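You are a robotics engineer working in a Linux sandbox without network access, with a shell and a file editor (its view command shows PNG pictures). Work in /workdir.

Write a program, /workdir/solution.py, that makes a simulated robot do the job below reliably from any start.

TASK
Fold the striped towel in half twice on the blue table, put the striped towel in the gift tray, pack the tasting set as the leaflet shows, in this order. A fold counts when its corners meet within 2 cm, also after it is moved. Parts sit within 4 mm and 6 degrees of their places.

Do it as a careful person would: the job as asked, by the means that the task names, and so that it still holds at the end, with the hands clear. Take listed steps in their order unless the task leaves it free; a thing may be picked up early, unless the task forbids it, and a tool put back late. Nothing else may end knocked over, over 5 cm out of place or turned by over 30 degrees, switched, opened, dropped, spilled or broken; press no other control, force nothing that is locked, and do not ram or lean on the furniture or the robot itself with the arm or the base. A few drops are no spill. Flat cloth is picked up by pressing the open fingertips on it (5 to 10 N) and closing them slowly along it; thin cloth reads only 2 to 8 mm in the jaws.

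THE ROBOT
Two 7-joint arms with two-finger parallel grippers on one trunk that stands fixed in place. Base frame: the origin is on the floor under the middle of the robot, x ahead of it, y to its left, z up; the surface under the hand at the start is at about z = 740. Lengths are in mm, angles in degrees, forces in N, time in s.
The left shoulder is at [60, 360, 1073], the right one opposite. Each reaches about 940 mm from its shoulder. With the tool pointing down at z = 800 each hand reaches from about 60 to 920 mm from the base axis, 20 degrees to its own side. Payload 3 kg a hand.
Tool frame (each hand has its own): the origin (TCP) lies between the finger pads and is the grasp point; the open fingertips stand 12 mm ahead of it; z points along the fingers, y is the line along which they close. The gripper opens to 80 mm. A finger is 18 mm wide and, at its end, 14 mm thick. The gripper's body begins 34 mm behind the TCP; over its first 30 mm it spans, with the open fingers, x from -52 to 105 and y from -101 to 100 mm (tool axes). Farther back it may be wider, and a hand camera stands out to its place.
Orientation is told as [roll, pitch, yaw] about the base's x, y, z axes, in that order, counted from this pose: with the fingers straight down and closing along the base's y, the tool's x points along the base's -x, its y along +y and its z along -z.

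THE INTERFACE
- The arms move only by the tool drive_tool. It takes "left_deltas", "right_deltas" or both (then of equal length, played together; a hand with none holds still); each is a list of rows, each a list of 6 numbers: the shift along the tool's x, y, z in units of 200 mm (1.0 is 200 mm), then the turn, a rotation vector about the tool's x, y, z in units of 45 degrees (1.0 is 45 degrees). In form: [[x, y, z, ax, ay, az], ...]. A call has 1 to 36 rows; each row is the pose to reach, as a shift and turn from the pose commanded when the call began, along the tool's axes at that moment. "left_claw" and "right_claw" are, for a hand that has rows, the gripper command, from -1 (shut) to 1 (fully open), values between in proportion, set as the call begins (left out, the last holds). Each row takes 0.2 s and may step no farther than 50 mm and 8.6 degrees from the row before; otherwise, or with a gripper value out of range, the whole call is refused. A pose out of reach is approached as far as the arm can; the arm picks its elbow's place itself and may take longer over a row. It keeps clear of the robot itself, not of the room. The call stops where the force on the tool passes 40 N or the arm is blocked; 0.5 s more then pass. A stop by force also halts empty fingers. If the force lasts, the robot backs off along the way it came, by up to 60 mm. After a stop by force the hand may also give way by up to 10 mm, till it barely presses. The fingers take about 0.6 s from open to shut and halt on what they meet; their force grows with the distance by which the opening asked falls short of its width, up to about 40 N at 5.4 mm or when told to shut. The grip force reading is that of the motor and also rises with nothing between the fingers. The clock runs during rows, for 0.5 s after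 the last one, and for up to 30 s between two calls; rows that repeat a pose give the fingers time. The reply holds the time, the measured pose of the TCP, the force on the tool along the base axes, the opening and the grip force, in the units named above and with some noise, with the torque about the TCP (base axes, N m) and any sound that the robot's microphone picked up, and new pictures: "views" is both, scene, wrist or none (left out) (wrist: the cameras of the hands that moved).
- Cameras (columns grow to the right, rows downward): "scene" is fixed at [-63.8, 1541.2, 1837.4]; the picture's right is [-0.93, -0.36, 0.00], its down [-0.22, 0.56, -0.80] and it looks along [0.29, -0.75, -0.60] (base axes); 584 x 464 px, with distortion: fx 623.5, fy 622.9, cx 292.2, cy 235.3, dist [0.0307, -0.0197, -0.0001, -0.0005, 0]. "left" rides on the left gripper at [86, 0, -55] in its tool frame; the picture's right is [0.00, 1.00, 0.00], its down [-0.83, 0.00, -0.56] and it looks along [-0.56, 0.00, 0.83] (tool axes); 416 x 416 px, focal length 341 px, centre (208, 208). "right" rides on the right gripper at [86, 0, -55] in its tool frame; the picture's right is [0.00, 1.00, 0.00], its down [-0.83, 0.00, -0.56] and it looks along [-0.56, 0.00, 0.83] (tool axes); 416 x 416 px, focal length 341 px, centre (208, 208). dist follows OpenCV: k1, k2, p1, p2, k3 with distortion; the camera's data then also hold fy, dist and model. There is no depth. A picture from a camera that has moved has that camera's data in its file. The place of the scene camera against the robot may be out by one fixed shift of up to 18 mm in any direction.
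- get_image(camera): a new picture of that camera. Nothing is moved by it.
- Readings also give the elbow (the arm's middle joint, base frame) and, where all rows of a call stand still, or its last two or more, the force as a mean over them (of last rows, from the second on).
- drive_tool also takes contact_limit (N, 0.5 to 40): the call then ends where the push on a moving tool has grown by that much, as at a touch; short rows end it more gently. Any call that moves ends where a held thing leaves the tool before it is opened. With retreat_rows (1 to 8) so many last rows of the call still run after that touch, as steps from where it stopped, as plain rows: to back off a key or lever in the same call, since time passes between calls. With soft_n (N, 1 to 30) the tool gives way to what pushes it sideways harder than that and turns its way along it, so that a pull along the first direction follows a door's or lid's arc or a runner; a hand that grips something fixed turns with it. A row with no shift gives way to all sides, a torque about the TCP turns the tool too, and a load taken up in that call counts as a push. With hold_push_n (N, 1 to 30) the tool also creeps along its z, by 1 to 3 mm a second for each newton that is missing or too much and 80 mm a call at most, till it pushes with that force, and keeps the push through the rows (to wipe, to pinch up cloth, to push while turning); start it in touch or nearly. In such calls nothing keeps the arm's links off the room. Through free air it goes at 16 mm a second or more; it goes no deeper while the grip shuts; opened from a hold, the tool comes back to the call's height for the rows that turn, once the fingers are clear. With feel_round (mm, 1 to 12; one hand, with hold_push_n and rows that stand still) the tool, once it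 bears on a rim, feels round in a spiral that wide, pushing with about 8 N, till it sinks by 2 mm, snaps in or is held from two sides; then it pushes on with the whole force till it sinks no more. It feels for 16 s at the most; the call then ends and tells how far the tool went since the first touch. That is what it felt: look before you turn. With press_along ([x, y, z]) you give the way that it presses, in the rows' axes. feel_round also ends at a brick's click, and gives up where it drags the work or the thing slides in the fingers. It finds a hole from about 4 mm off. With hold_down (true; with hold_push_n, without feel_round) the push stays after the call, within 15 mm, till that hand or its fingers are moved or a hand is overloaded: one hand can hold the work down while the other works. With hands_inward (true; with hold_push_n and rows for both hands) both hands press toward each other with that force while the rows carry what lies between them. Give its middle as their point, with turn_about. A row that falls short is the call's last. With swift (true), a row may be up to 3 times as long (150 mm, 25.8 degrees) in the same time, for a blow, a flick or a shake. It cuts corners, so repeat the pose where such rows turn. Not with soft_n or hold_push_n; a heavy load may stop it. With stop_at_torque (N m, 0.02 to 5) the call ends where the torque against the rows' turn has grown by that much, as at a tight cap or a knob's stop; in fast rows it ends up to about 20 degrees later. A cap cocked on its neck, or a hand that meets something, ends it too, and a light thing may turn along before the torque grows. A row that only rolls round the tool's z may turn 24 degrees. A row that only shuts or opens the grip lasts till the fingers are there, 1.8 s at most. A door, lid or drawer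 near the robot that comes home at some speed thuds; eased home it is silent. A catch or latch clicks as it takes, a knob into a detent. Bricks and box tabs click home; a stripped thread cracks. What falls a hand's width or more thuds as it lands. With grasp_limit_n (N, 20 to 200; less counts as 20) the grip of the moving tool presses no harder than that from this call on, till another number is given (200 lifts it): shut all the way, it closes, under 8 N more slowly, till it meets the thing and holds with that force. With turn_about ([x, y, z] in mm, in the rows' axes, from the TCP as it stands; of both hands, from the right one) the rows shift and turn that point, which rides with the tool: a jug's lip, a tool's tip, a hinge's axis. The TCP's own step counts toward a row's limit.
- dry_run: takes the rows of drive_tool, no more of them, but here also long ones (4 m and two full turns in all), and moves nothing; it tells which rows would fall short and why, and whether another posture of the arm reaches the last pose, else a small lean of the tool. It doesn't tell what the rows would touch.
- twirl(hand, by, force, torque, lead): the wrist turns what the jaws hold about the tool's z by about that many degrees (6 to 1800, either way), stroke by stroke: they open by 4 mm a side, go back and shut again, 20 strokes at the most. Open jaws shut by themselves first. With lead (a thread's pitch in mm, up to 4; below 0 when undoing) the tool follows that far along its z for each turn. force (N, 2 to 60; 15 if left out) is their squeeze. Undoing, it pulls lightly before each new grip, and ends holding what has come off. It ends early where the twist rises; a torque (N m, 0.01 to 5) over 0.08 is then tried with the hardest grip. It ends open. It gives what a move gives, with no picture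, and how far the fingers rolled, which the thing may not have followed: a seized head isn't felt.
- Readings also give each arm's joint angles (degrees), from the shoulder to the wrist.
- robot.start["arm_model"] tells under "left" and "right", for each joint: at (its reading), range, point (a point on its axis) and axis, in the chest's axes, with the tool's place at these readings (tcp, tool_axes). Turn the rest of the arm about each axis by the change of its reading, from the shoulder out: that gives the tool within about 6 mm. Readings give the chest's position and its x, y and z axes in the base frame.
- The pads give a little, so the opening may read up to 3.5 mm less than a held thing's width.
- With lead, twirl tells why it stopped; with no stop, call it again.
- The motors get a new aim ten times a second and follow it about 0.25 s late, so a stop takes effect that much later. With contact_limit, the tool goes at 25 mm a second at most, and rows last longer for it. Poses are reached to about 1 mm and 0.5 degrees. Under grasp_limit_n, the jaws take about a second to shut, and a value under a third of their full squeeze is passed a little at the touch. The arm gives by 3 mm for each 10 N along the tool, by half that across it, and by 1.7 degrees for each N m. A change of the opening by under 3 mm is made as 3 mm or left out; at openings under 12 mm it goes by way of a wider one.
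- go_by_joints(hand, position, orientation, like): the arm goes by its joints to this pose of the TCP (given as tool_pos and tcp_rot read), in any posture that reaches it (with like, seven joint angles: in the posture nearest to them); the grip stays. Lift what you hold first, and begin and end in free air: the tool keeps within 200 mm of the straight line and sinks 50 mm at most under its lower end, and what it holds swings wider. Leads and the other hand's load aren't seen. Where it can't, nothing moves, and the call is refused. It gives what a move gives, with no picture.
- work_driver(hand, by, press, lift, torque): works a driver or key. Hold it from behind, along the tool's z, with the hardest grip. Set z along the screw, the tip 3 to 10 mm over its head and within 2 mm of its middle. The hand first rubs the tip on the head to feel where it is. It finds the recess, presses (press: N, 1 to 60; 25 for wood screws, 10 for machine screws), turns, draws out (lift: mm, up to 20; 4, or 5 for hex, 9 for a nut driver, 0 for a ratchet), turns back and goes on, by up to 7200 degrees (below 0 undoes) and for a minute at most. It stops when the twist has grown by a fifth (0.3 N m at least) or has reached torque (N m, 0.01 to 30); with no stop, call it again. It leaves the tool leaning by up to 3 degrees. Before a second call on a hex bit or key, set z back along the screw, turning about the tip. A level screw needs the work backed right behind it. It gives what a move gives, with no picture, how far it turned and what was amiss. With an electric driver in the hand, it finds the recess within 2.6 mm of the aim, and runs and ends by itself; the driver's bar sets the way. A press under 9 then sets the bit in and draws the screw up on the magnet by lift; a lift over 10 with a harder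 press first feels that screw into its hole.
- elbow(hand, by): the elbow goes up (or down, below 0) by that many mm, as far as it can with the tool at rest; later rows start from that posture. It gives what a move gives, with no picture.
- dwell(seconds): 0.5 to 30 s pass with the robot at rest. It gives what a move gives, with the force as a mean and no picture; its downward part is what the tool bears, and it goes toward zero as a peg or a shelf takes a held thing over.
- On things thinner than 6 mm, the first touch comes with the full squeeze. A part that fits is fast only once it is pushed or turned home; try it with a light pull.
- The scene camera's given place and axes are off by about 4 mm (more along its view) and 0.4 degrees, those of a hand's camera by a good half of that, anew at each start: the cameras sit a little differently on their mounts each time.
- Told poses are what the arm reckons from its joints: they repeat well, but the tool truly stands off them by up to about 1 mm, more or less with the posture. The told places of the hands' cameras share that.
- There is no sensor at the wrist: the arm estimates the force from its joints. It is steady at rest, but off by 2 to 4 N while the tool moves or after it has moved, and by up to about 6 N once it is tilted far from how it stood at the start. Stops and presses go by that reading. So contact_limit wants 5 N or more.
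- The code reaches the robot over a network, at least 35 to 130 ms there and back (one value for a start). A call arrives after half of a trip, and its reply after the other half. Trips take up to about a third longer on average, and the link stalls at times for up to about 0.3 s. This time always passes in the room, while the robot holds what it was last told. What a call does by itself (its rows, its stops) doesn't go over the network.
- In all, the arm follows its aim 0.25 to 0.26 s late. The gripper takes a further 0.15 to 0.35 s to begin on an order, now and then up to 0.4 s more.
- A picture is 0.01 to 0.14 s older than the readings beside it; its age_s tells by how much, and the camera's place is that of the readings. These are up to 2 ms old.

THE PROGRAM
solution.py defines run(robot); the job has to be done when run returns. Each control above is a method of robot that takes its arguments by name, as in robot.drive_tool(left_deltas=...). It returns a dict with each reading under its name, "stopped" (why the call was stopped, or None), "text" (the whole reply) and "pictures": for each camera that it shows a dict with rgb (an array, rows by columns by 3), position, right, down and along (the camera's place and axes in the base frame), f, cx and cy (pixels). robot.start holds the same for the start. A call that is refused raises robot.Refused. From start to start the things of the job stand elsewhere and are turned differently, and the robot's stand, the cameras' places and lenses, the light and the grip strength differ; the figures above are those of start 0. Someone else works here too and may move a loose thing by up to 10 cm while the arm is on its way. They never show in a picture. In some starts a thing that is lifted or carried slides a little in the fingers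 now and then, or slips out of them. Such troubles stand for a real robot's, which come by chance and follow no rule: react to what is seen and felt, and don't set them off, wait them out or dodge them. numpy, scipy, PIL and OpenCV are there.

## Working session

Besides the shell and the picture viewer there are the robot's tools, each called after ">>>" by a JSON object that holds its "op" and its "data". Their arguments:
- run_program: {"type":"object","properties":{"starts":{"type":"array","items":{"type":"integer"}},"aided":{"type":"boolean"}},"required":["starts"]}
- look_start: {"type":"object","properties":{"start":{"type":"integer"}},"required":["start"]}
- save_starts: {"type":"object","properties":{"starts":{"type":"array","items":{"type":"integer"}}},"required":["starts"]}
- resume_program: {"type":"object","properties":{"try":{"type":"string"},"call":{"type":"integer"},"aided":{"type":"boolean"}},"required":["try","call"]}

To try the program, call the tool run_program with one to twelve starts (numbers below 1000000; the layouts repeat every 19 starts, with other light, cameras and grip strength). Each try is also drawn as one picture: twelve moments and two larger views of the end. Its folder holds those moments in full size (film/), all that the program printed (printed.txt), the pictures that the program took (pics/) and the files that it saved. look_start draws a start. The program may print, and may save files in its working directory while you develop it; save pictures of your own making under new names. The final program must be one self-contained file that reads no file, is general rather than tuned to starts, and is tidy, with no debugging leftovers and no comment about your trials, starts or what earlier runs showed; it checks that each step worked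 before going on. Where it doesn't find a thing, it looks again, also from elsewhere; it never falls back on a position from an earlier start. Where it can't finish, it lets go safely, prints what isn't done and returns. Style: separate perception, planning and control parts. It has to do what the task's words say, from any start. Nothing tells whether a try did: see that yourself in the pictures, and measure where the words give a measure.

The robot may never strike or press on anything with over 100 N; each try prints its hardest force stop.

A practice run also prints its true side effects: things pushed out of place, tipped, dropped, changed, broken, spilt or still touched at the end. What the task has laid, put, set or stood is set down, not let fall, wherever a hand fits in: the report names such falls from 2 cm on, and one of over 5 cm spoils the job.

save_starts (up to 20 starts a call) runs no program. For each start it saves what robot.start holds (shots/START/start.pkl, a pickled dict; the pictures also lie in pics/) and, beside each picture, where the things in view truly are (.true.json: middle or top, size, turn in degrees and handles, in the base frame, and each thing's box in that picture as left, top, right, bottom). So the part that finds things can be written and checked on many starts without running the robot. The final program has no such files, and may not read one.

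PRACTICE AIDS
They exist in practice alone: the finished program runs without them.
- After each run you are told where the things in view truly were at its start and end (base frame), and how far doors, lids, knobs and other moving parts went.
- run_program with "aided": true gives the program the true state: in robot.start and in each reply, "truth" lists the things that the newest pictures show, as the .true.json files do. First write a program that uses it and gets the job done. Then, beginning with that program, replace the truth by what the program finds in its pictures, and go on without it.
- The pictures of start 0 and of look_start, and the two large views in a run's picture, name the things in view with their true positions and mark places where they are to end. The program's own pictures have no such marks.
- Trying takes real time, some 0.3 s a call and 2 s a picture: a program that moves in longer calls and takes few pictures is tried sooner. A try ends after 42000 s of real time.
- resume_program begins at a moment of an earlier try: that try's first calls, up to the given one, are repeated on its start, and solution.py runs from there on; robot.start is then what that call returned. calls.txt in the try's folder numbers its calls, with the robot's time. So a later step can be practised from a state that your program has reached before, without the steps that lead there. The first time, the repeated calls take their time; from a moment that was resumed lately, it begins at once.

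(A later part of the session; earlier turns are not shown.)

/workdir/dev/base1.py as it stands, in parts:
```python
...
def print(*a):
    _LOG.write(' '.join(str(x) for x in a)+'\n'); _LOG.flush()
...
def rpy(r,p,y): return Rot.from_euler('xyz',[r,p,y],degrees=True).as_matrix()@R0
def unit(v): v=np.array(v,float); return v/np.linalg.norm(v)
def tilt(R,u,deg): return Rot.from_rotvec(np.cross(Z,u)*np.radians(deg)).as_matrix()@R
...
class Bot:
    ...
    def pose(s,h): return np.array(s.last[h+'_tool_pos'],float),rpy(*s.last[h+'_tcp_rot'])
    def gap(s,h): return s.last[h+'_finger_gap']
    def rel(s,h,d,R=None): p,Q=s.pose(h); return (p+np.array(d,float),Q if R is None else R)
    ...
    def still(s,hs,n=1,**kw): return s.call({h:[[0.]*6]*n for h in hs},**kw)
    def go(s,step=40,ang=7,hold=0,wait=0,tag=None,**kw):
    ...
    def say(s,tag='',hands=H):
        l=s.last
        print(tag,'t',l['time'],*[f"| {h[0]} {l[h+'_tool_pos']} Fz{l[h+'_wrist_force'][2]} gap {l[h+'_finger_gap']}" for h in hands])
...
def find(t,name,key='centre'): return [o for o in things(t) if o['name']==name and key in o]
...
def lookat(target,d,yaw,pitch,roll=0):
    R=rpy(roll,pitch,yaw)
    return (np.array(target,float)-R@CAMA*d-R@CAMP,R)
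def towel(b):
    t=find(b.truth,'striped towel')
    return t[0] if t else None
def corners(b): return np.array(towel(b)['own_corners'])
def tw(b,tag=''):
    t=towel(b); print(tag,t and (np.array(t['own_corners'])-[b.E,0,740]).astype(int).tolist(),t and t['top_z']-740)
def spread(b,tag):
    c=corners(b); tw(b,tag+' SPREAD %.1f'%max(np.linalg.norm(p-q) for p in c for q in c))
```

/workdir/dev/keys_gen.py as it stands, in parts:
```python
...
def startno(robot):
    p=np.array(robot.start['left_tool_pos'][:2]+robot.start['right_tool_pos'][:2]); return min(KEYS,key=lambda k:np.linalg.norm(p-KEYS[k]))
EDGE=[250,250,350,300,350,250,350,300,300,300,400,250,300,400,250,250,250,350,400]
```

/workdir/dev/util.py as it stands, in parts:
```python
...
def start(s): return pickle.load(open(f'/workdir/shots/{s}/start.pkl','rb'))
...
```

```bash
cd /workdir; for s in 0 19 38 57 9 8 2; do cat runs/016_start$s/log.txt | cut -c1-150 | sed 's/, /,/g' | sed -n 2,3p ; done; for s in 1 11 14 3 13; do cat runs/016_start$s/log.txt | cut -c1-210 | sed 's/, /,/g' | head -11; done
cat > dev/shots.py <<'E'
import pickle,glob,cv2,numpy as np,sys
def load(run,s): 
    L=pickle.load(open(f'/workdir/runs/{run}_start{s}/shots.pkl','rb'))
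    for p in L: p['rgb']=cv2.imdecode(p['png'],1)
    return L
def montage(ims,cols,sc,out='/workdir/tmp/a.png'):
    ims=[cv2.resize(i,None,fx=sc,fy=sc,interpolation=cv2.INTER_AREA if sc<1 else cv2.INTER_CUBIC) for i in ims]
    while len(ims)%cols: ims.append(np.zeros_like(ims[0]))
    cv2.imwrite(out,np.vstack([np.hstack(ims[i:i+cols]) for i in range(0,len(ims),cols)]))
def disp(p,label=''):
    im=p['rgb'][::-1,::-1,::-1].copy(); g=np.clip(110/max(im.mean(),1),1,2.0); im=np.clip(im*g,0,255).astype(np.uint8)
    cv2.putText(im,label,(3,408),0,0.7,(0,255,255),2); return im
if __name__=='__main__':
    run,starts,tags,cams,cols,sc=sys.argv[1:7]; ims=[]
    for s in starts.split(','):
        for p in load(run,s):
            if p['tag'] in tags.split(',') and p['cam'][0] in cams: ims.append(disp(p,f"{s} {p['tag']} {p['cam'][0]}"))
    montage(ims,int(cols),float(sc)); print(len(ims))
E
python dev/shots.py 016 0,38,8 top,look,land,folded lr 8 0.48; python - <<'E'
import json
for e in json.load(open('/workdir/runs/016_start0/errs.json'))[:44:2]: print(e,end=' ')
E
```

```text
pinched t 18.2 | l [589.6,12.3,753.4] Fz5.6 gap 1.7 | r [333.1,13.4,753.8] Fz6.8 gap 2.3
hang [[-30,167,21],[-28,147,20],[270,162,22],[268,168,22]] 218.0
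pinched t 18.1 | l [589.7,13.7,753.2] Fz5.5 gap 1.8 | r [332.8,12.5,754.1] Fz7.0 gap 1.4
hang [[-25,148,20],[-19,126,22],[277,153,23],[273,159,23]] 217.0
pinched t 25.6 | l [589.5,13.7,754.0] Fz6.5 gap 2.2 | r [332.3,12.5,754.2] Fz6.2 gap 2.7
hang [[-30,152,21],[-28,142,21],[270,151,20],[268,157,19]] 219.0
pinched t 21.5 | l [588.6,12.7,753.8] Fz4.9 gap 1.7 | r [332.2,12.5,754.1] Fz6.1 gap 2.9
hang [[-28,160,22],[-26,145,22],[272,155,22],[271,161,23]] 220.0
pinched t 23.3 | l [640.1,13.1,754.0] Fz6.0 gap 2.0 | r [382.1,12.7,754.3] Fz6.3 gap 2.3
hang [[-27,147,20],[-18,120,22],[276,155,21],[270,161,21]] 216.0
pinched t 19.9 | l [606.7,16.7,754.8] Fz4.7 gap 1.8 | r [350.0,25.2,754.3] Fz5.5 gap 2.3
hang [[-30,171,21],[-28,153,20],[270,160,22],[268,167,22]] 218.0
pinched t 26.7 | l [673.0,80.4,753.7] Fz5.8 gap 2.6 | r [416.2,80.4,754.6] Fz6.3 gap 2.6
hang [[-30,156,20],[-20,133,22],[275,171,21],[267,176,20]] 216.0
start 1 29 14 152 9 98 1
pinched t 28.8 | l [589.7,-143.0,753.7] Fz7.1 gap 2.9 | r [332.8,-143.5,754.4] Fz5.9 gap 2.2
hang [[-46,-195,27],[-23,-204,26],[274,-176,33],[251,-176,7]] 218.0
up [[-33,-107,-25],[-22,-111,2],[276,-99,1],[253,-123,1]] 14.0
lift [[-43,-102,-12],[-13,-106,25],[276,-99,1],[253,-123,1]] 30.0
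closed t 55.0 | r [243.6,-86.3,782.7] Fz2.1 gap 1.7 | l [243.0,62.2,782.2] Fz1.9 gap 2.6
 [[-40,-104,-17],[-4,-99,39],[276,-99,1],[253,-123,1]] 50.0
hang [[-52,94,186],[-22,-100,315],[-15,-86,17],[-24,-19,-14]] 329.0
out [[108,32,3],[247,-99,39],[-34,-91,-10],[-38,-26,-41]] 52.0
top [[61,31,17],[114,-99,147],[-32,-93,-11],[-34,-30,-44]] 162.0
look [[44,20,3],[-5,-99,72],[-33,-93,-15],[-34,-30,-46]] 86.0
start 11 27 14 148 11 98 -1
pinched t 21.0 | l [578.9,74.7,753.2] Fz5.7 gap 2.0 | r [322.5,87.7,754.1] Fz6.0 gap 2.3
hang [[-28,172,21],[-25,158,22],[273,166,21],[270,173,20]] 220.0
up [[-25,97,-1],[-23,94,-4],[275,96,2],[272,97,2]] 20.0
lift [[-6,92,38],[-8,90,31],[275,96,2],[273,97,2]] 38.0
closed t 51.9 | l [251.0,73.6,782.4] Fz-0.9 gap 2.6 | r [252.2,-75.2,782.7] Fz-0.2 gap 2.3
 [[0,83,45],[0,82,43],[275,96,2],[273,97,3]] 45.0
hang [[-22,84,322],[-23,83,321],[-41,108,24],[-32,106,24]] 322.0
out [[251,82,48],[250,81,47],[-24,111,-3],[-24,110,-4]] 48.0
top [[119,84,150],[118,83,150],[-24,111,-3],[-24,110,-5]] 150.0
look [[-3,82,79],[-3,81,78],[-24,111,-3],[-24,110,-5]] 79.0
start 14 29 14 160 9 80 1
pinched t 26.0 | l [590.5,-43.4,753.8] Fz6.0 gap 0.9 | r [332.4,-42.6,753.6] Fz6.3 gap 2.5
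hang [[-65,-265,46],[-77,-222,37],[150,-256,1],[-25,-11,-40]] 211.0
up [[-101,-15,-652],[-94,-57,-681],[1,-220,-739],[-43,-174,-738]] -652.0
SHORT ['left hand out of reach,approached as far as the arm can: row 7 (row 7: joint 4 at its end (1 is at the shoulder); short by 17.0 mm and 2.0 degrees)'] [([230.4,133.7,876.8],[5,-82,92,173,88,68,
SHORT ['left hand out of reach,approached as far as the arm can: row 1 (row 1: joint 4 at its end (1 is at the shoulder); short by 11.0 mm and 1.0 degrees)'] [([226.1,131.4,868.3],[6,-79,94,173,89,65,
SHORT ["left hand out of reach,approached as far as the arm can: row 9 (row 9: the arm would meet the robot's body; short by 6.0 mm and 0.0 degrees)","right hand out of reach,approached as far as the arm can
SHORT ["left hand out of reach,approached as far as the arm can: row 1 (row 1: the arm would meet the robot's body; short by 5.0 mm and 0.0 degrees)","right hand out of reach,approached as far as the arm can
lift [[-101,-15,-652],[-94,-57,-681],[1,-220,-739],[-43,-174,-738]] -652.0
closed t 53.4 | r [175.7,-14.2,782.2] Fz1.8 gap 0.0 | l [174.9,134.7,782.2] Fz-1.0 gap 0.0
 [[-101,-16,-652],[-94,-57,-681],[1,-220,-739],[-43,-174,-738]] -652.0
start 3 29 18 156 9 98 1
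SHORT ['left hand out of reach,approached as far as the arm can: row 10 (row 10: the arm is stretched; short by 11.0 mm and 0.0 degrees)'] [([683.4,-64.5,1058.2],[31,57,6,29,0,99,34]),([401.7,-114.9
miss t 19.0 | l [639.5,-93.0,754.1] Fz6.1 gap 0.6
pinched t 36.4 | l [640.1,-92.7,753.9] Fz6.9 gap 2.9 | r [381.8,-93.6,754.2] Fz6.2 gap 1.6
hang [[300,-22,1],[246,-240,1],[311,-186,35],[285,-191,25]] 221.0
up [[305,31,1],[234,-196,4],[314,-99,18],[287,-103,16]] 40.0
STOPPED stopped in row 4 (left hand): the force on the tool passed its limit at 40 N (the readings [[562.2,88.7,768.7],[563.7,-59.3,774.0]]
STOPPED stopped in row 21 (right hand): the force on the tool passed its limit at 42 N (the readin [[457.5,89.5,768.9],[449.8,-59.9,772.7]]
lift [[192,32,1],[116,-195,3],[198,-101,18],[171,-103,17]] 32.0
closed t 66.8 | r [308.6,-60.6,782.0] Fz2.0 gap 0.0 | l [308.8,88.7,782.7] Fz1.5 gap 0.0
 [[125,-3,1],[-19,-194,3],[86,-133,17],[62,-124,16]] 33.0
start 13 31 14 152 9 98 -1
SHORT ['left hand out of reach,approached as far as the arm can: row 10 (row 10: the arm is stretched; short by 38.0 mm and 2.0 degrees)'] [([703.5,-27.4,1062.0],[23,59,23,26,-15,101,34]),([462.0,-1
miss t 23.0 | r [441.8,-128.0,754.2] Fz5.2 gap 0.6
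pinched t 32.3 | l [697.6,-110.7,754.0] Fz5.5 gap 2.2 | r [441.2,-127.3,754.1] Fz6.3 gap 2.5
hang [[-45,-211,24],[-26,-207,38],[268,-183,31],[251,-183,6]] 215.0
up [[-32,-106,-22],[-25,-92,0],[271,-98,1],[256,-121,1]] 21.0
lift [[-40,-99,-14],[-12,-80,34],[269,-98,1],[254,-121,1]] 35.0
closed t 57.4 | r [394.5,-77.6,781.9] Fz-1.1 gap 0.0 | l [394.5,72.0,782.5] Fz-2.0 gap 2.8
 [[-44,-96,-7],[-12,-62,30],[269,-99,1],[253,-122,1]] 46.0
24
[1.8, 'l', [0.8, 0.4, -0.2], 0.2, 40] [4.0, 'l', [-1.5, -0.9, 0.9], 0.5, 40] [6.2, 'l', [1.8, -0.2, -1.3], 0.2, 40] [8.1, 'l', [-0.4, 0.6, -0.3], 0.5, 40] [9.3, 'l', [0.5, -0.3, 1.0], 0.3, 40] [10.3, 'l', [-0.5, -0.1, -0.5], 0.2, 15] [22.8, 'l', [0.1, 1.7, -2.7], 0.5, 25] [27.2, 'l', [-0.7, 0.8, -0.5], 0.3, 20] [31.0, 'l', [0.7, -0.4, -0.3], 0.0, 25] [33.6, 'l', [0.1, -0.2, 0.4], 0.1, 40] [36.5, 'l', [-0.6, -1.2, 0.1], 0.2, 40] [38.8, 'l', [-1.0, 0.7, 0.9], 0.2, 25] [40.1, 'l', [-0.0, 0.4, 0.4], 0.3, 12] [42.7, 'l', [-0.4, 0.1, -0.2], 0.4, 6] [45.4, 'l', [0.8, 0.1, -0.1], 0.2, 9] [47.4, 'l', [0.1, -0.6, -0.3], 0.5, 9] [49.4, 'l', [-0.8, 0.8, 0.6], 0.4, 9] [54.7, 'l', [0.8, -1.4, -0.6], 0.4, 25] [60.5, 'l', [0.1, 0.1, -0.5], 0.2, 20] [63.1, 'l', [0.5, 1.2, -0.3], 0.2, 20] [65.5, 'l', [0.1, 0.1, 0.1], 0.2, 20] [67.3, 'l', [-0.9, -1.4, 2.9], 0.6, 12] 
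```

View /workdir/tmp/a.png

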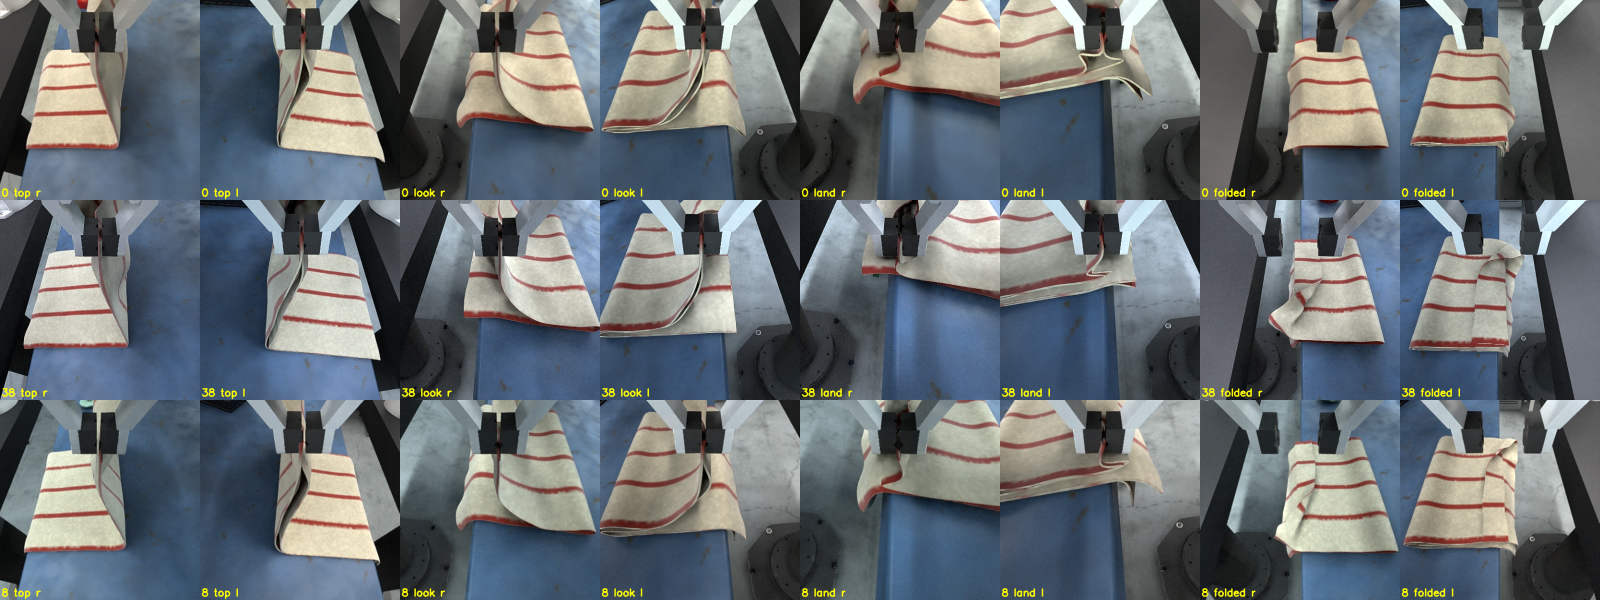

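```bash
cd /workdir; for r in 005_start0 008_start8 009_start8 010_start8 011_start8 012_start0; do echo "=== $r"; sed -n '/^def run/,$p' runs/$r/solution.py | cut -c1-230 | head -24; done
```

```text
=== 005_start0
def run(robot):
    b=Bot(robot); v=variant(robot); print('variant',v)
    C=np.array(towel(b)['own_corners']); C[:,2]=752
    NL,NR,FR,FL=C
    X=np.array([1.,0,0]); Y=np.array([0,1.,0])
    W=32
    if v==0:
        u=-X; src={'left':FL,'right':FR}; dst={'left':NL,'right':NR}
        yaw={'left':0,'right':0}; inw={'left':-Y,'right':Y}
        off={h:u*8+inw[h]*(W/2-3) for h in src}; sweep={h:inw[h]*10 for h in src}; land={h:-u*10+inw[h]*14 for h in src}
    elif v==1:
        u=X; dst={'left':FL,'right':FR}; src={'left':NL,'right':NR}
        yaw={'left':-90,'right':90}; inw={'left':-Y,'right':Y}
        off={h:inw[h]*10+u*(W/2-3) for h in src}; sweep={h:u*10 for h in src}; land={h:-u*22+inw[h]*10 for h in src}
    else:
        u=-X; src={'left':FL,'right':FR}; dst={'left':NL,'right':NR}
        yaw={'left':-45,'right':45}; inw={'left':-Y,'right':Y}
        dg={h:unit(u+inw[h]) for h in src}
        off={h:dg[h]*(W/2+2) for h in src}; sweep={h:dg[h]*10 for h in src}; land={h:unit(-u+inw[h])*24 for h in src}
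    H=('left','right')
    R={h:rpy(0,0,yaw[h]) for h in H}
    b.go(**{h:[(src[h]+off[h]+Z*120,R[h]),(src[h]+off[h]+Z*10,R[h])] for h in H},claw={h:op(W) for h in H})
    b.go(**{h:(src[h]+off[h]+Z*2,R[h]) for h in H},views='wrist'); b.say()
    b.go(**{h:b.cmd[h] for h in H},hold=4,hold_push_n=7); b.say('press')
=== 008_start8
def run(robot):
    b=Bot(robot); v=variant(robot); print('variant',v)
    b.go(left=([480,220,900],rpy(0,0,-90)),right=([480,-200,900],rpy(0,0,90)))
    T=[[(24,7,7,40),(32,7,7,40),(24,7,7,200),(32,7,0,200)],
       [(32,4,7,40),(20,7,7,40),(28,10,7,20),(36,-3,7,40)],
       [(36,-3,7,40),(28,4,10,20),(40,0,7,200),(28,7,0,40)]][v]
    for k,t in enumerate(T): trial(b,k%2,*t,k<2)
=== 009_start8
def run(robot):
    b=Bot(robot); v=variant(robot); print('variant',v)
    NL,NR,FR,FL=corners(b); u=unit((NR+FR-NL-FL)*[1,1,0]); a=np.degrees(np.arctan2(u[0],-u[1]))
    ins=[14,28,42][v]
    fold(b,{'left':FL,'right':NL},lambda:{'left':corners(b)[2],'right':corners(b)[1]},u,395,{'left':ins,'right':ins},{'left':a,'right':a},753,36,0,90,2,10,10,v==1)
    NL,NR,FR,FL=corners(b); e=unit((FR-NR)*[1,1,0]); n=np.cross(Z,e); a=np.degrees(np.arctan2(e[1],e[0]))
    half=196
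    near=NR.copy(); near+=e*min(0,(NL-NR)@e)
    def dst():
        C=corners(b); return {'right':C[2],'left':C[2]+n*half}
    b.go(left=rel(b,'left',Y*200,rpy(0,0,-45)),right=rel(b,'right',-Y*30,rpy(0,0,45)))
    fold(b,{'right':near,'left':near+n*half},dst,e,297,{'left':16,'right':ins},{'left':a-90,'right':a+90},754.3,38,0,70,2,12,10,v==1)
    m=corners(b)[2]-e*75+n*100
    b.go(left=([450,300,950],rpy(0,0,0)),right=lookat(m,280,0,20),claw={'right':1})
    b.pic('right')
    b.go(right=lookat(corners(b)[2],170,90,-10)); b.pic('right')
=== 010_start8
def run(robot):
    b=Bot(robot); v=variant(robot); print('variant',v)
    NL,NR,FR,FL=corners(b); u=unit((NR+FR-NL-FL)*[1,1,0]); a=np.degrees(np.arctan2(u[0],-u[1]))
    ins=[14,28,42][v]
    b.go(left=([FL[0],200,950],rpy(0,0,a)),right=([NL[0]+20,-150,900],rpy(0,0,a)))
    fold(b,{'left':FL,'right':NL},lambda:{'left':corners(b)[2],'right':corners(b)[1]},u,395,{'left':ins,'right':ins},{'left':a,'right':a},753,36,0,90,2,10,10,v==1)
    NL,NR,FR,FL=corners(b); e=unit((FR-NR)*[1,1,0]); n=np.cross(Z,e); a=np.degrees(np.arctan2(e[1],e[0]))
    half=196
    near=NR.copy(); near+=e*min(0,(NL-NR)@e)
    def dst():
        C=corners(b); return {'right':C[2],'left':C[2]+n*half}
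    b.go(left=rel(b,'left',Y*200,rpy(0,0,-45)),right=rel(b,'right',-Y*30,rpy(0,0,45)))
    fold(b,{'right':near,'left':near+n*half},dst,e,297,{'left':16,'right':ins},{'left':a-90,'right':a+90},754.3,38,0,70,2,12,10,v==1)
    m=corners(b)[2]-e*75+n*100
    b.go(left=([450,300,950],rpy(0,0,0)),right=lookat(m,280,0,20),claw={'right':1})
    b.pic('right')
    b.go(right=lookat(corners(b)[2],170,90,-10)); b.pic('right')
=== 011_start8
def run(robot):
    b=Bot(robot); v=variant(robot); print('variant',v)
    NL,NR,FR,FL=corners(b); u=unit((FL+FR-NL-NR)*[1,1,0]); n=np.cross(Z,u); a=np.degrees(np.arctan2(u[1],u[0]))
    ins=[20,20,20,35,35,35][v]
    R={'left':rpy(0,0,a-90),'right':rpy(0,0,a+90)}
    e={'left':NL-n*ins,'right':NR+n*ins}
    pinch(b,{h:np.r_[(e[h]+u*18)[:2],753] for h in H},R,u,36,0,0)
    lay(b,R,u,297,25,{h:e[h]+u*50 for h in H},lambda:{'left':corners(b)[3]-n*ins,'right':corners(b)[2]+n*ins},753,-3,12,v==0)
    NL,NR,FR,FL=corners(b); u2=unit((FR-FL)*[1,1,0]); n2=np.cross(Z,u2); a=np.degrees(np.arctan2(n2[1],n2[0]))
    W,ov,sw,tl,st=[(40,-3,20,0,1),(40,-4,20,2,1),(50,-4,25,1.5,1),(40,-4,20,2,4),(60,8,0,0,1),(32,-4,16,3,1)][v]
    edge=FL+u2*min(0,(NL-FL)@u2)+n2*73
    R={'left':rpy(0,0,a)}
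    b.go(left=(np.r_[edge[:2],880],R['left']),right=([450,-400,1000],rpy(0,0,0)))
    pinch(b,{'left':np.r_[(edge+u2*(W/2+ov))[:2],754]},R,u2,W,sw,tl,st,pics=True)
    held=[32,32,42,32,55,24][v]
    lay(b,R,u2,395,held,{'left':edge+u2*60},lambda:{'left':(corners(b)[1]+corners(b)[2])/2+n2*73},755,-3,14,True)
    b.go(left=lookat(edge+u2*160,280,0,20),claw={'left':1},views='wrist')
=== 012_start0
def run(robot):
    b=Bot(robot); v=variant(robot); print('variant',v); E=250
    midfold(b,[30,40,50,30,40,50,60][v],E-28,-98,pics=v<3)
    NL,NR,FR,FL=corners(b); e={'left':min(NL[0],NR[0]),'right':E-28}; yf=min(NL[1],NR[1]); ys={'left':yf-24,'right':yf-197+26}
    th,hh,push,inw,rise,th1=[(18,15,4,14,25,18),(18,15,4,14,30,32),(18,15,8,20,30,32),(15,13,4,20,25,15),(22,13,4,10,30,35),(18,15,2,8,30,35),(18,15,6,25,35,25)][v]
    b.go(left=([300,330,950],rpy(0,0,-60)),right=([450,-330,950],rpy(0,0,60)),claw={h:1 for h in H})
    T=lambda h,x,z,t=th,W=80:tippose(h,[e[h]+x,ys[h],740+z],t,W)
    k=hh*np.tan(np.radians(th))
    b.go(**{h:[T(h,-8,100),T(h,-8,25)] for h in H},views='wrist')
    b.go(**{h:[T(h,-7+k,-hh)] for h in H},step=12,views='wrist'); b.say('down'); tw(b)
    b.go(**{h:[T(h,push+k,-hh),T(h,push+k+inw,rise-hh,th1)] for h in H},step=8,ang=4,views='wrist'); b.say('lift'); tw(b)
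    for W0,W1,dz in((80,50,8),(50,24,14),(24,0,18)):
        b.play({h:[b.cmd[h]]+b.path(h,[T(h,push+k+inw+dz*.5,rise-hh+dz,th1,W1)],n=[2]) for h in H},claw={h:op(W1) for h in H},views='wrist'); b.say('close')
    tw(b)
    R={'left':rpy(0,0,-90),'right':rpy(0,0,90)}
    b.go(**{h:[([e[h]+70,ys[h],880],R[h]),([e[h]+130,ys[h],1060],R[h])] for h in H},step=25,hold=3,views='wrist'); b.say('hang'); tw(b)
```

```bash
cd /workdir; sed -n '/^def pinch/,/^def lay/p' runs/011_start8/solution.py | cut -c1-220; for s in 8 27 46 65 84 103; do grep -v SHORT runs/011_start$s/log.txt | cut -c1-130 | sed 's/, /,/g' | tail -n +8 | grep -v '^ TOWEL' | head -7; echo; done; ls runs/011_start8/pics | grep png | tr '\n' ' '
```

```text
def pinch(b,g,R,u,W,sweep,tl,steps=1,F=7,pics=False):
    "g: TCP at touch"
    hs=list(g); Rt={h:tilt(R[h],u,-tl) for h in hs}
    b.go(**{h:[(g[h]+Z*90,Rt[h]),(g[h]+Z*8,Rt[h])] for h in hs},claw={h:op(W) for h in hs})
    b.go(**{h:(g[h]-Z*1.0,Rt[h]) for h in hs},step=5,**({'views':'wrist'} if pics else {})); b.say('press',hs)
    for i in range(steps):
        w=W*(1-(i+1)/steps)
        P={h:b.path(h,[rel(b,h,u*sweep/steps)],n=[2 if steps==1 else 1]) for h in hs}
        if i==steps-1: P={h:v+[v[-1]]*2 for h,v in P.items()}
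        b.play(P,claw={h:op(w) for h in hs},grasp_limit_n=30,hold_push_n=F,**({'views':'wrist'} if pics and i==steps-1 else {})); b.say('pinch',hs)
    tw(b)
def lay(b,R,u,L,held,xa,dstf,z0,k,zl,pics=False):
look TOWEL ([[475,220,833],[262,89,743],[483,-54,741],[408,290,744]],841.0,0.45)
land TOWEL ([[427,295,755],[262,88,741],[483,-53,741],[394,282,751]],779.0,0.44)
up TOWEL ([[421,296,750],[261,85,738],[486,-51,741],[387,282,742]],778.0,0.45)
press t 27.4 | l [461.2,289.7,756.1] Fz10.2 gap 39.5 gf 0.0
pinch t 28.8 | l [467.2,271.5,756.9] Fz5.7 gap 0.0 gf 3.6
hang t 32.6 | l [467.3,266.5,1127.9] Fz-1.1 gap 0.0 gf 3.2
look TOWEL ([[422,297,751],[261,85,738],[485,-52,741],[387,284,744]],777.0,0.45)

land TOWEL ([[416,202,750],[417,-187,746],[402,-191,742],[403,204,741]],765.0,0.46)
up TOWEL ([[386,197,741],[405,-189,743],[401,-191,741],[403,204,741]],756.0,0.5)
press t 27.5 | l [476.8,187.6,753.4] Fz4.2 gap 40.3 gf 0.1
pinch t 28.9 | l [477.4,166.9,753.7] Fz7.7 gap 10.6 gf 19.1
hang t 32.8 | l [476.8,162.9,1127.5] Fz-1.2 gap 9.9 gf 25.0
look TOWEL ([[410,83,832],[447,165,743],[422,135,742],[476,-90,747]],864.0,0.23)
land TOWEL ([[459,132,763],[441,170,743],[417,136,741],[485,-42,758]],780.0,0.21)

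look TOWEL ([[329,218,741],[320,-174,741],[615,-186,741],[626,213,741]],743.0,0.99)
land TOWEL ([[329,218,741],[320,-174,741],[615,-186,741],[626,213,741]],743.0,0.99)
up TOWEL ([[329,218,741],[320,-174,741],[615,-186,741],[626,213,741]],743.0,0.99)
press t 27.9 | l [698.8,189.6,753.5] Fz-0.4 gap 50.4 gf 0.1
pinch t 29.3 | l [697.7,164.9,752.7] Fz0.0 gap 0.0 gf 22.6
hang t 33.1 | l [698.3,172.4,1120.7] Fz-1.2 gap 0.0 gf 23.3
look TOWEL ([[329,218,741],[320,-174,741],[615,-186,741],[626,213,741]],743.0,0.99)

land TOWEL ([[412,217,750],[397,-177,751],[376,-178,742],[388,219,741]],765.0,0.51)
up TOWEL ([[397,215,744],[385,-175,744],[376,-178,742],[388,219,741]],757.0,0.52)
press t 27.4 | l [460.8,200.8,753.1] Fz6.1 gap 40.1 gf 0.1
pinch t 28.6 | l [461.0,195.5,753.2] Fz4.3 gap 29.2 gf 0.2
pinch t 30.0 | l [461.2,190.8,753.6] Fz4.0 gap 19.7 gf 0.0
pinch t 31.5 | l [461.1,185.2,753.7] Fz6.4 gap 10.2 gf 8.0
pinch t 33.1 | l [461.1,180.3,753.7] Fz10.0 gap 7.8 gf 28.3

land TOWEL ([[406,197,751],[417,-185,743],[403,-195,742],[396,203,741]],765.0,0.48)
up TOWEL ([[394,196,745],[415,-187,743],[403,-195,741],[395,203,741]],758.0,0.49)
press t 27.9 | l [469.9,166.0,754.2] Fz17.7 gap 60.2 gf 0.2
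pinch t 31.4 | l [469.4,165.4,754.7] Fz7.3 gap 10.4 gf 23.7
hang t 34.9 | l [470.6,164.3,1105.2] Fz1.3 gap 10.3 gf 23.4
look TOWEL ([[425,62,796],[410,136,741],[463,115,741],[572,4,741]],852.0,0.24)
land TOWEL ([[457,102,748],[407,135,741],[463,115,741],[574,27,743]],778.0,0.25)

land TOWEL ([[271,-100,743],[366,-177,751],[332,-173,741],[486,49,741]],796.0,0.35)
up TOWEL ([[273,-102,743],[371,-178,743],[343,-176,741],[486,51,741]],795.0,0.36)
press t 28.7 | l [542.1,2.1,753.7] Fz5.4 gap 31.8 gf 0.1
pinch t 30.0 | l [533.0,-10.7,752.9] Fz5.7 gap 0.0 gf 0.8
hang t 33.8 | l [526.0,-21.4,1137.5] Fz0.0 gap 0.0 gf 0.1

000_left.png 000_right.png 000_scene.png 005_left.png 005_right.png 006_left.png 006_right.png 008_left.png 008_right.png 011_left.png 011_right.png 015_left.png 016_left.png 017_left.png 019_left.png 021_left.png 024_left.png 025_left.png 
```

```bash
cd /workdir; python dev/shots.py 016 0,19,9,1,13,14 hang1,up1 lr 8 0.48
```

```text
24
```

View /workdir/tmp/a.png

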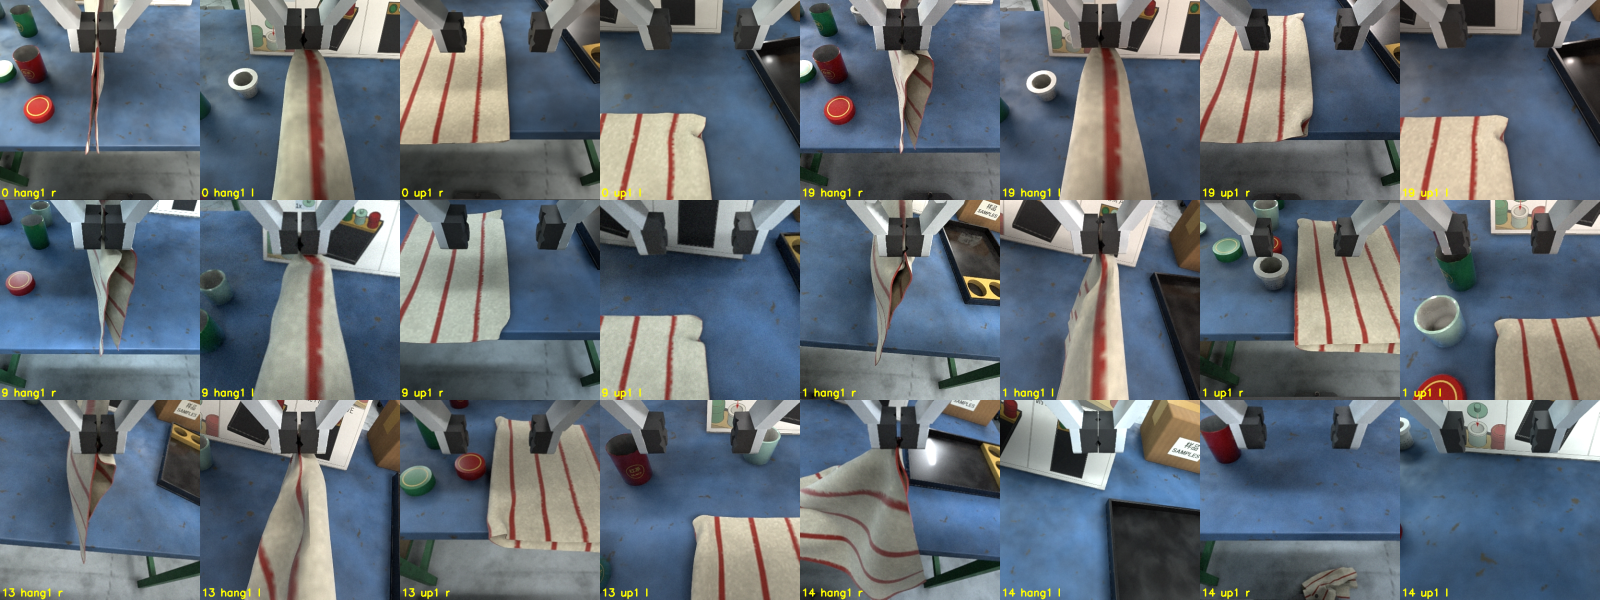

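```bash
cd /workdir; cat > dev/c5.py <<'E'
def pinch1(b,h,g,R,W,F=6):
    for k in range(3):
        b.go(**{h:(np.r_[g[:2],757],R)},claw={h:W},step=15)
        b.still([h],5,hold_push_n=F)
        b.still([h],claw={h:0},grasp_limit_n=30,hold_push_n=F)
        if b.last['stopped']: b.still([h],2,claw={h:0},grasp_limit_n=30)
        if 1.1<b.gap(h)<12: return
        b.say('miss',[h]); b.still([h],claw={h:W}); b.go(**{h:b.rel(h,Z*15)})
def midfold(b,W,xe,yc,bias=0,ins=8,zr=19):
    near,far='right','left'
    NL,NR,FR,FL=corners(b); u=unit((FL+FR-NL-NR)*[1,1,0]); a=np.degrees(np.arctan2(u[1],u[0])); n=np.cross(Z,u)
    g={near:(NL+NR)/2+u*ins+n*bias,far:(FL+FR)/2-u*ins+n*bias}; R=rpy(0,0,a); D=np.linalg.norm(g['left']-g['right'])
    b.go(right=(np.r_[g[near][0]+20,g[near][1]-20,1000],rpy(0,8,a)),left=(np.r_[g[far][0]+20,g[far][1]+40,1000],rpy(0,-5,a)),tag='towel')
    b.go(**{h:(np.r_[g[h][:2],860],R) for h in H},claw={h:W for h in H},tag='hover')
    b.go(**{h:(np.r_[g[h][:2],775],R) for h in H})
    for h in H: pinch1(b,h,g[h],R,W)
    print('pinched',[b.gap(h) for h in H])
    R1=rpy(0,0,0); xs={near:xe+ins,far:xe+ins+D}; ys=yc-98
    P=lambda h,s,z:([xs[h],ys+s,740+z],R1)
    b.go(**{h:[b.rel(h,Z*60),b.rel(h,Z*215),P(h,265,222)] for h in H},step=25,hold=3,tag='hang1'); tw(b,'hang')
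    b.go(**{h:[P(h,250,205),P(h,165,182),P(h,60,85),P(h,20,zr+17),P(h,0,zr)] for h in H},step=20)
    b.still(H,claw={h:40 for h in H})
    b.go(**{h:[b.rel(h,Z*130)] for h in H},step=25,tag='up1'); tw(b,'up')
YAW={'left':-90,'right':90}
def lean(h,th): return tilt(rpy(0,0,YAW[h]),-X,th)
def tippose(h,tip,th,W):
    t=np.radians(th); zt=np.array([np.sin(t),0,-np.cos(t)]); yt=np.array([np.cos(t),0,np.sin(t)])
    return (np.array(tip,float)+W/2*yt-12*zt,lean(h,th))
def pagelift(b,E,e,ys,th=18,hh=18,push=10,inw=14,name='lift'):
    hs=list(ys); T=lambda h,x,z,t=th,W=80:tippose(h,[x,ys[h],740+z],t,W)
    b.go(**{h:T(h,e-8,100) for h in hs},claw={h:80 for h in hs},tag=name+'hover')
    b.go(**{h:T(h,e-8,25) for h in hs},step=25)
    xp=min(e+push,E-12)
    b.go(**{h:T(h,e-2,-hh) for h in hs},step=12)
    b.go(**{h:[T(h,xp,-hh),T(h,min(xp+8,E-8),0,26),T(h,xp+inw,14,32)] for h in hs},step=6,ang=3)
    for W1,dx,z in((50,4,22),(24,7,28),(0,9,32)):
        b.go(**{h:T(h,xp+inw+dx,z,32,W1) for h in hs},step=9,wait=1,claw={h:W1 for h in hs},tag=name+'shut' if W1==0 else None)
    tw(b,'closed %s'%[b.gap(h) for h in hs])
def fold2(b,E,ys,dy,top=100,k=8,low=21,tl=15):
    P=lambda h,x,z,t=0,dy=0:([x,ys[h]+dy,740+z],lean(h,t))
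    b.go(**{h:[P(h,E+30,top*.75,20),P(h,E+90,top,5),P(h,E+150,top,-8)] for h in H},step=20,tag='top'); tw(b,'top')
    x1=corners(b)[2:,0].mean()-k
    b.go(**{h:[P(h,x1-67,top*.7,-tl,dy),P(h,x1-27,low+19,-tl,dy),P(h,x1,low,-tl,dy)] for h in H},step=12,tag='land'); tw(b,'land')
    b.still(H,claw={h:24 for h in H})
    b.go(**{h:[b.rel(h,[12,0,10]),b.rel(h,[16,0,50]),b.rel(h,[-40,0,150],lean(h,0))] for h in H},step=15,tag='folded'); spread(b,'folded')
def rollgrip(b,xr,y,W,tl,mode,F=6,gapo=7):
    h='right'; xo=xr-gapo
    T=lambda x,z,t,w:tippose(h,[x,y,740+z],t,w)
    b.go(right=T(xo,110,tl,W),claw={h:W},tag='rollhover')
    b.go(right=T(xo,25,tl,W),step=25)
    b.go(right=T(xo,6,tl,W),step=8)
    b.still([h],5,hold_push_n=F,tag='rollpress'); b.say('press',[h])
    if mode==0: b.still([h],claw={h:0},grasp_limit_n=30,hold_push_n=F,tag='rollshut')
    elif mode==1:
        n=4
        for i in range(n):
            b.go(right=b.rel(h,X*W/2/n),wait=1,claw={h:W*(1-(i+1)/n)},hold_push_n=F,hold=2*(i==n-1),tag='rollshut' if i==n-1 else None)
    elif mode==2:
        z0=b.pose(h)[0][2]-T(xo,0,tl,W)[0][2]
        b.go(right=T(xo+12,z0,tl,W-12),wait=1,claw={h:W-12},step=6)
        b.go(right=T(xo+24,z0+6,tl-6,W-24),wait=1,claw={h:W-24},step=6)
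        b.go(right=T(xo+W-10,z0+8,0,0),wait=1,claw={h:0},step=6,hold=2,tag='rollshut')
    tw(b,'roll %s'%b.gap(h))
def survey(b):
    b.go(left=lookat([520,290,740],600,0,26),right=lookat([520,-300,740],600,0,26),claw={h:80 for h in H},tag='survey')
    b.go(right=lookat([780,-40,860],480,10,-25),left=lookat([600,230,740],430,-20,10),tag='leaflet')
E
cat > dev/e13.py <<'E'
def run(robot):
    b=Bot(robot); s=startno(robot); b.E=E=EDGE[s%19]
    V={0:(30,0,8,100,50,4,0),19:(36,0,8,85,50,4,1),38:(36,4,8,115,50,4,2),57:(36,-4,8,100,40,4,0),9:(30,3,6,100,64,3,0),8:(36,0,12,85,64,3,1),27:(30,-3,8,100,64,3,2),11:(24,0,8,115,40,5,1),2:(42,0,8,100,50,0,0),10:(30,0,12,100,32,5,0),18:(36,0,5,100,50,10,0),46:(30,3,10,100,44,10,2)}[s]
    W,bias,ins,top,RW,tl,mode=V; d=28
    print('start',s,V)
    survey(b)
    tray=find(robot.start['truth'],'gift tray','top') or find(b.shots[0]['truth'],'gift tray','top'); tray=tray[0]
    ty=towel(b)['centre'][1]; yc=float(np.clip(ty-30,-25,10))
    midfold(b,W,E-d-2,yc,bias,ins)
    c=corners(b); xe=c[:2,0].min(); yf=c[:2,1].mean(); dy=c[2:,1].mean()-yf
    if np.linalg.norm(c[0]-c[1])>25: return
    ys={'left':yf-22,'right':yf-197+26}
    b.go(right=([E+80,yc-150,930],rpy(0,0,60)),left=([E+230,yc+160,930],rpy(0,0,-60)),claw={h:80 for h in H},tag='strip')
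    pagelift(b,E,xe,ys)
    if min(b.gap(h) for h in H)<1: return
    fold2(b,E,ys,dy,top)
    c=corners(b)
    b.go(left=([E+150,300,980],rpy(0,0,-60)),tag='pack')
    yg=c[:,1].mean()-97; t=towel(b); xr=np.array(t['corners'])[:,0].min(); print('box',np.array(t['corners'])[:,0]-E)
    xr=c[:,0].mean()-143
    rollgrip(b,xr,yg,RW,tl,mode)
    if b.gap('right')<1: return
    p=b.pose('right')[0]
    b.go(right=[(p+[10,0,70],lean('right',0)),(p+[60,0,140],lean('right',0)),(p+[70,0,200],lean('right',0))],step=20,hold=2,tag='hang4'); spread(b,'hang %s'%b.gap('right'))
    b.go(left=lookat(p+[70,0,120],330,-90,-20),tag='side4')
    b.go(left=([E+170,300,1000],rpy(0,0,-60)))
    C=np.array(tray['top']); yaw=(tray['yaw']-90+50)%180-50
    R=rpy(0,0,yaw); dd=R[:,1]*(1 if s%2 else -1)
    P=lambda s,z,t=0:(C+dd*s+Z*z,tilt(R,dd,t))
    b.go(right=[P(-135,200),P(-135,160)],step=25,hold=3,tag='over'); tw(b,'over')
    b.go(right=[P(-85,155),P(-35,135,5),P(20,85,12),P(52,48,15),P(68,24,15)],step=15,tag='in'); tw(b,'in')
    b.still(['right'],claw={'right':26})
    b.go(right=[b.rel('right',dd*6+Z*25),b.rel('right',Z*150,R)],step=15)
    b.go(right=lookat(C,330,yaw,20),claw={'right':80},tag='tray'); spread(b,'tray')
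    print('tray centre',np.array(towel(b)['centre'])-tray['top'],towel(b)['lies_open'])
E
cat dev/base1.py dev/keys_gen.py dev/c5.py dev/e13.py > solution.py; python -c "import ast;ast.parse(open('solution.py').read())"
```

```text
(no output)
```

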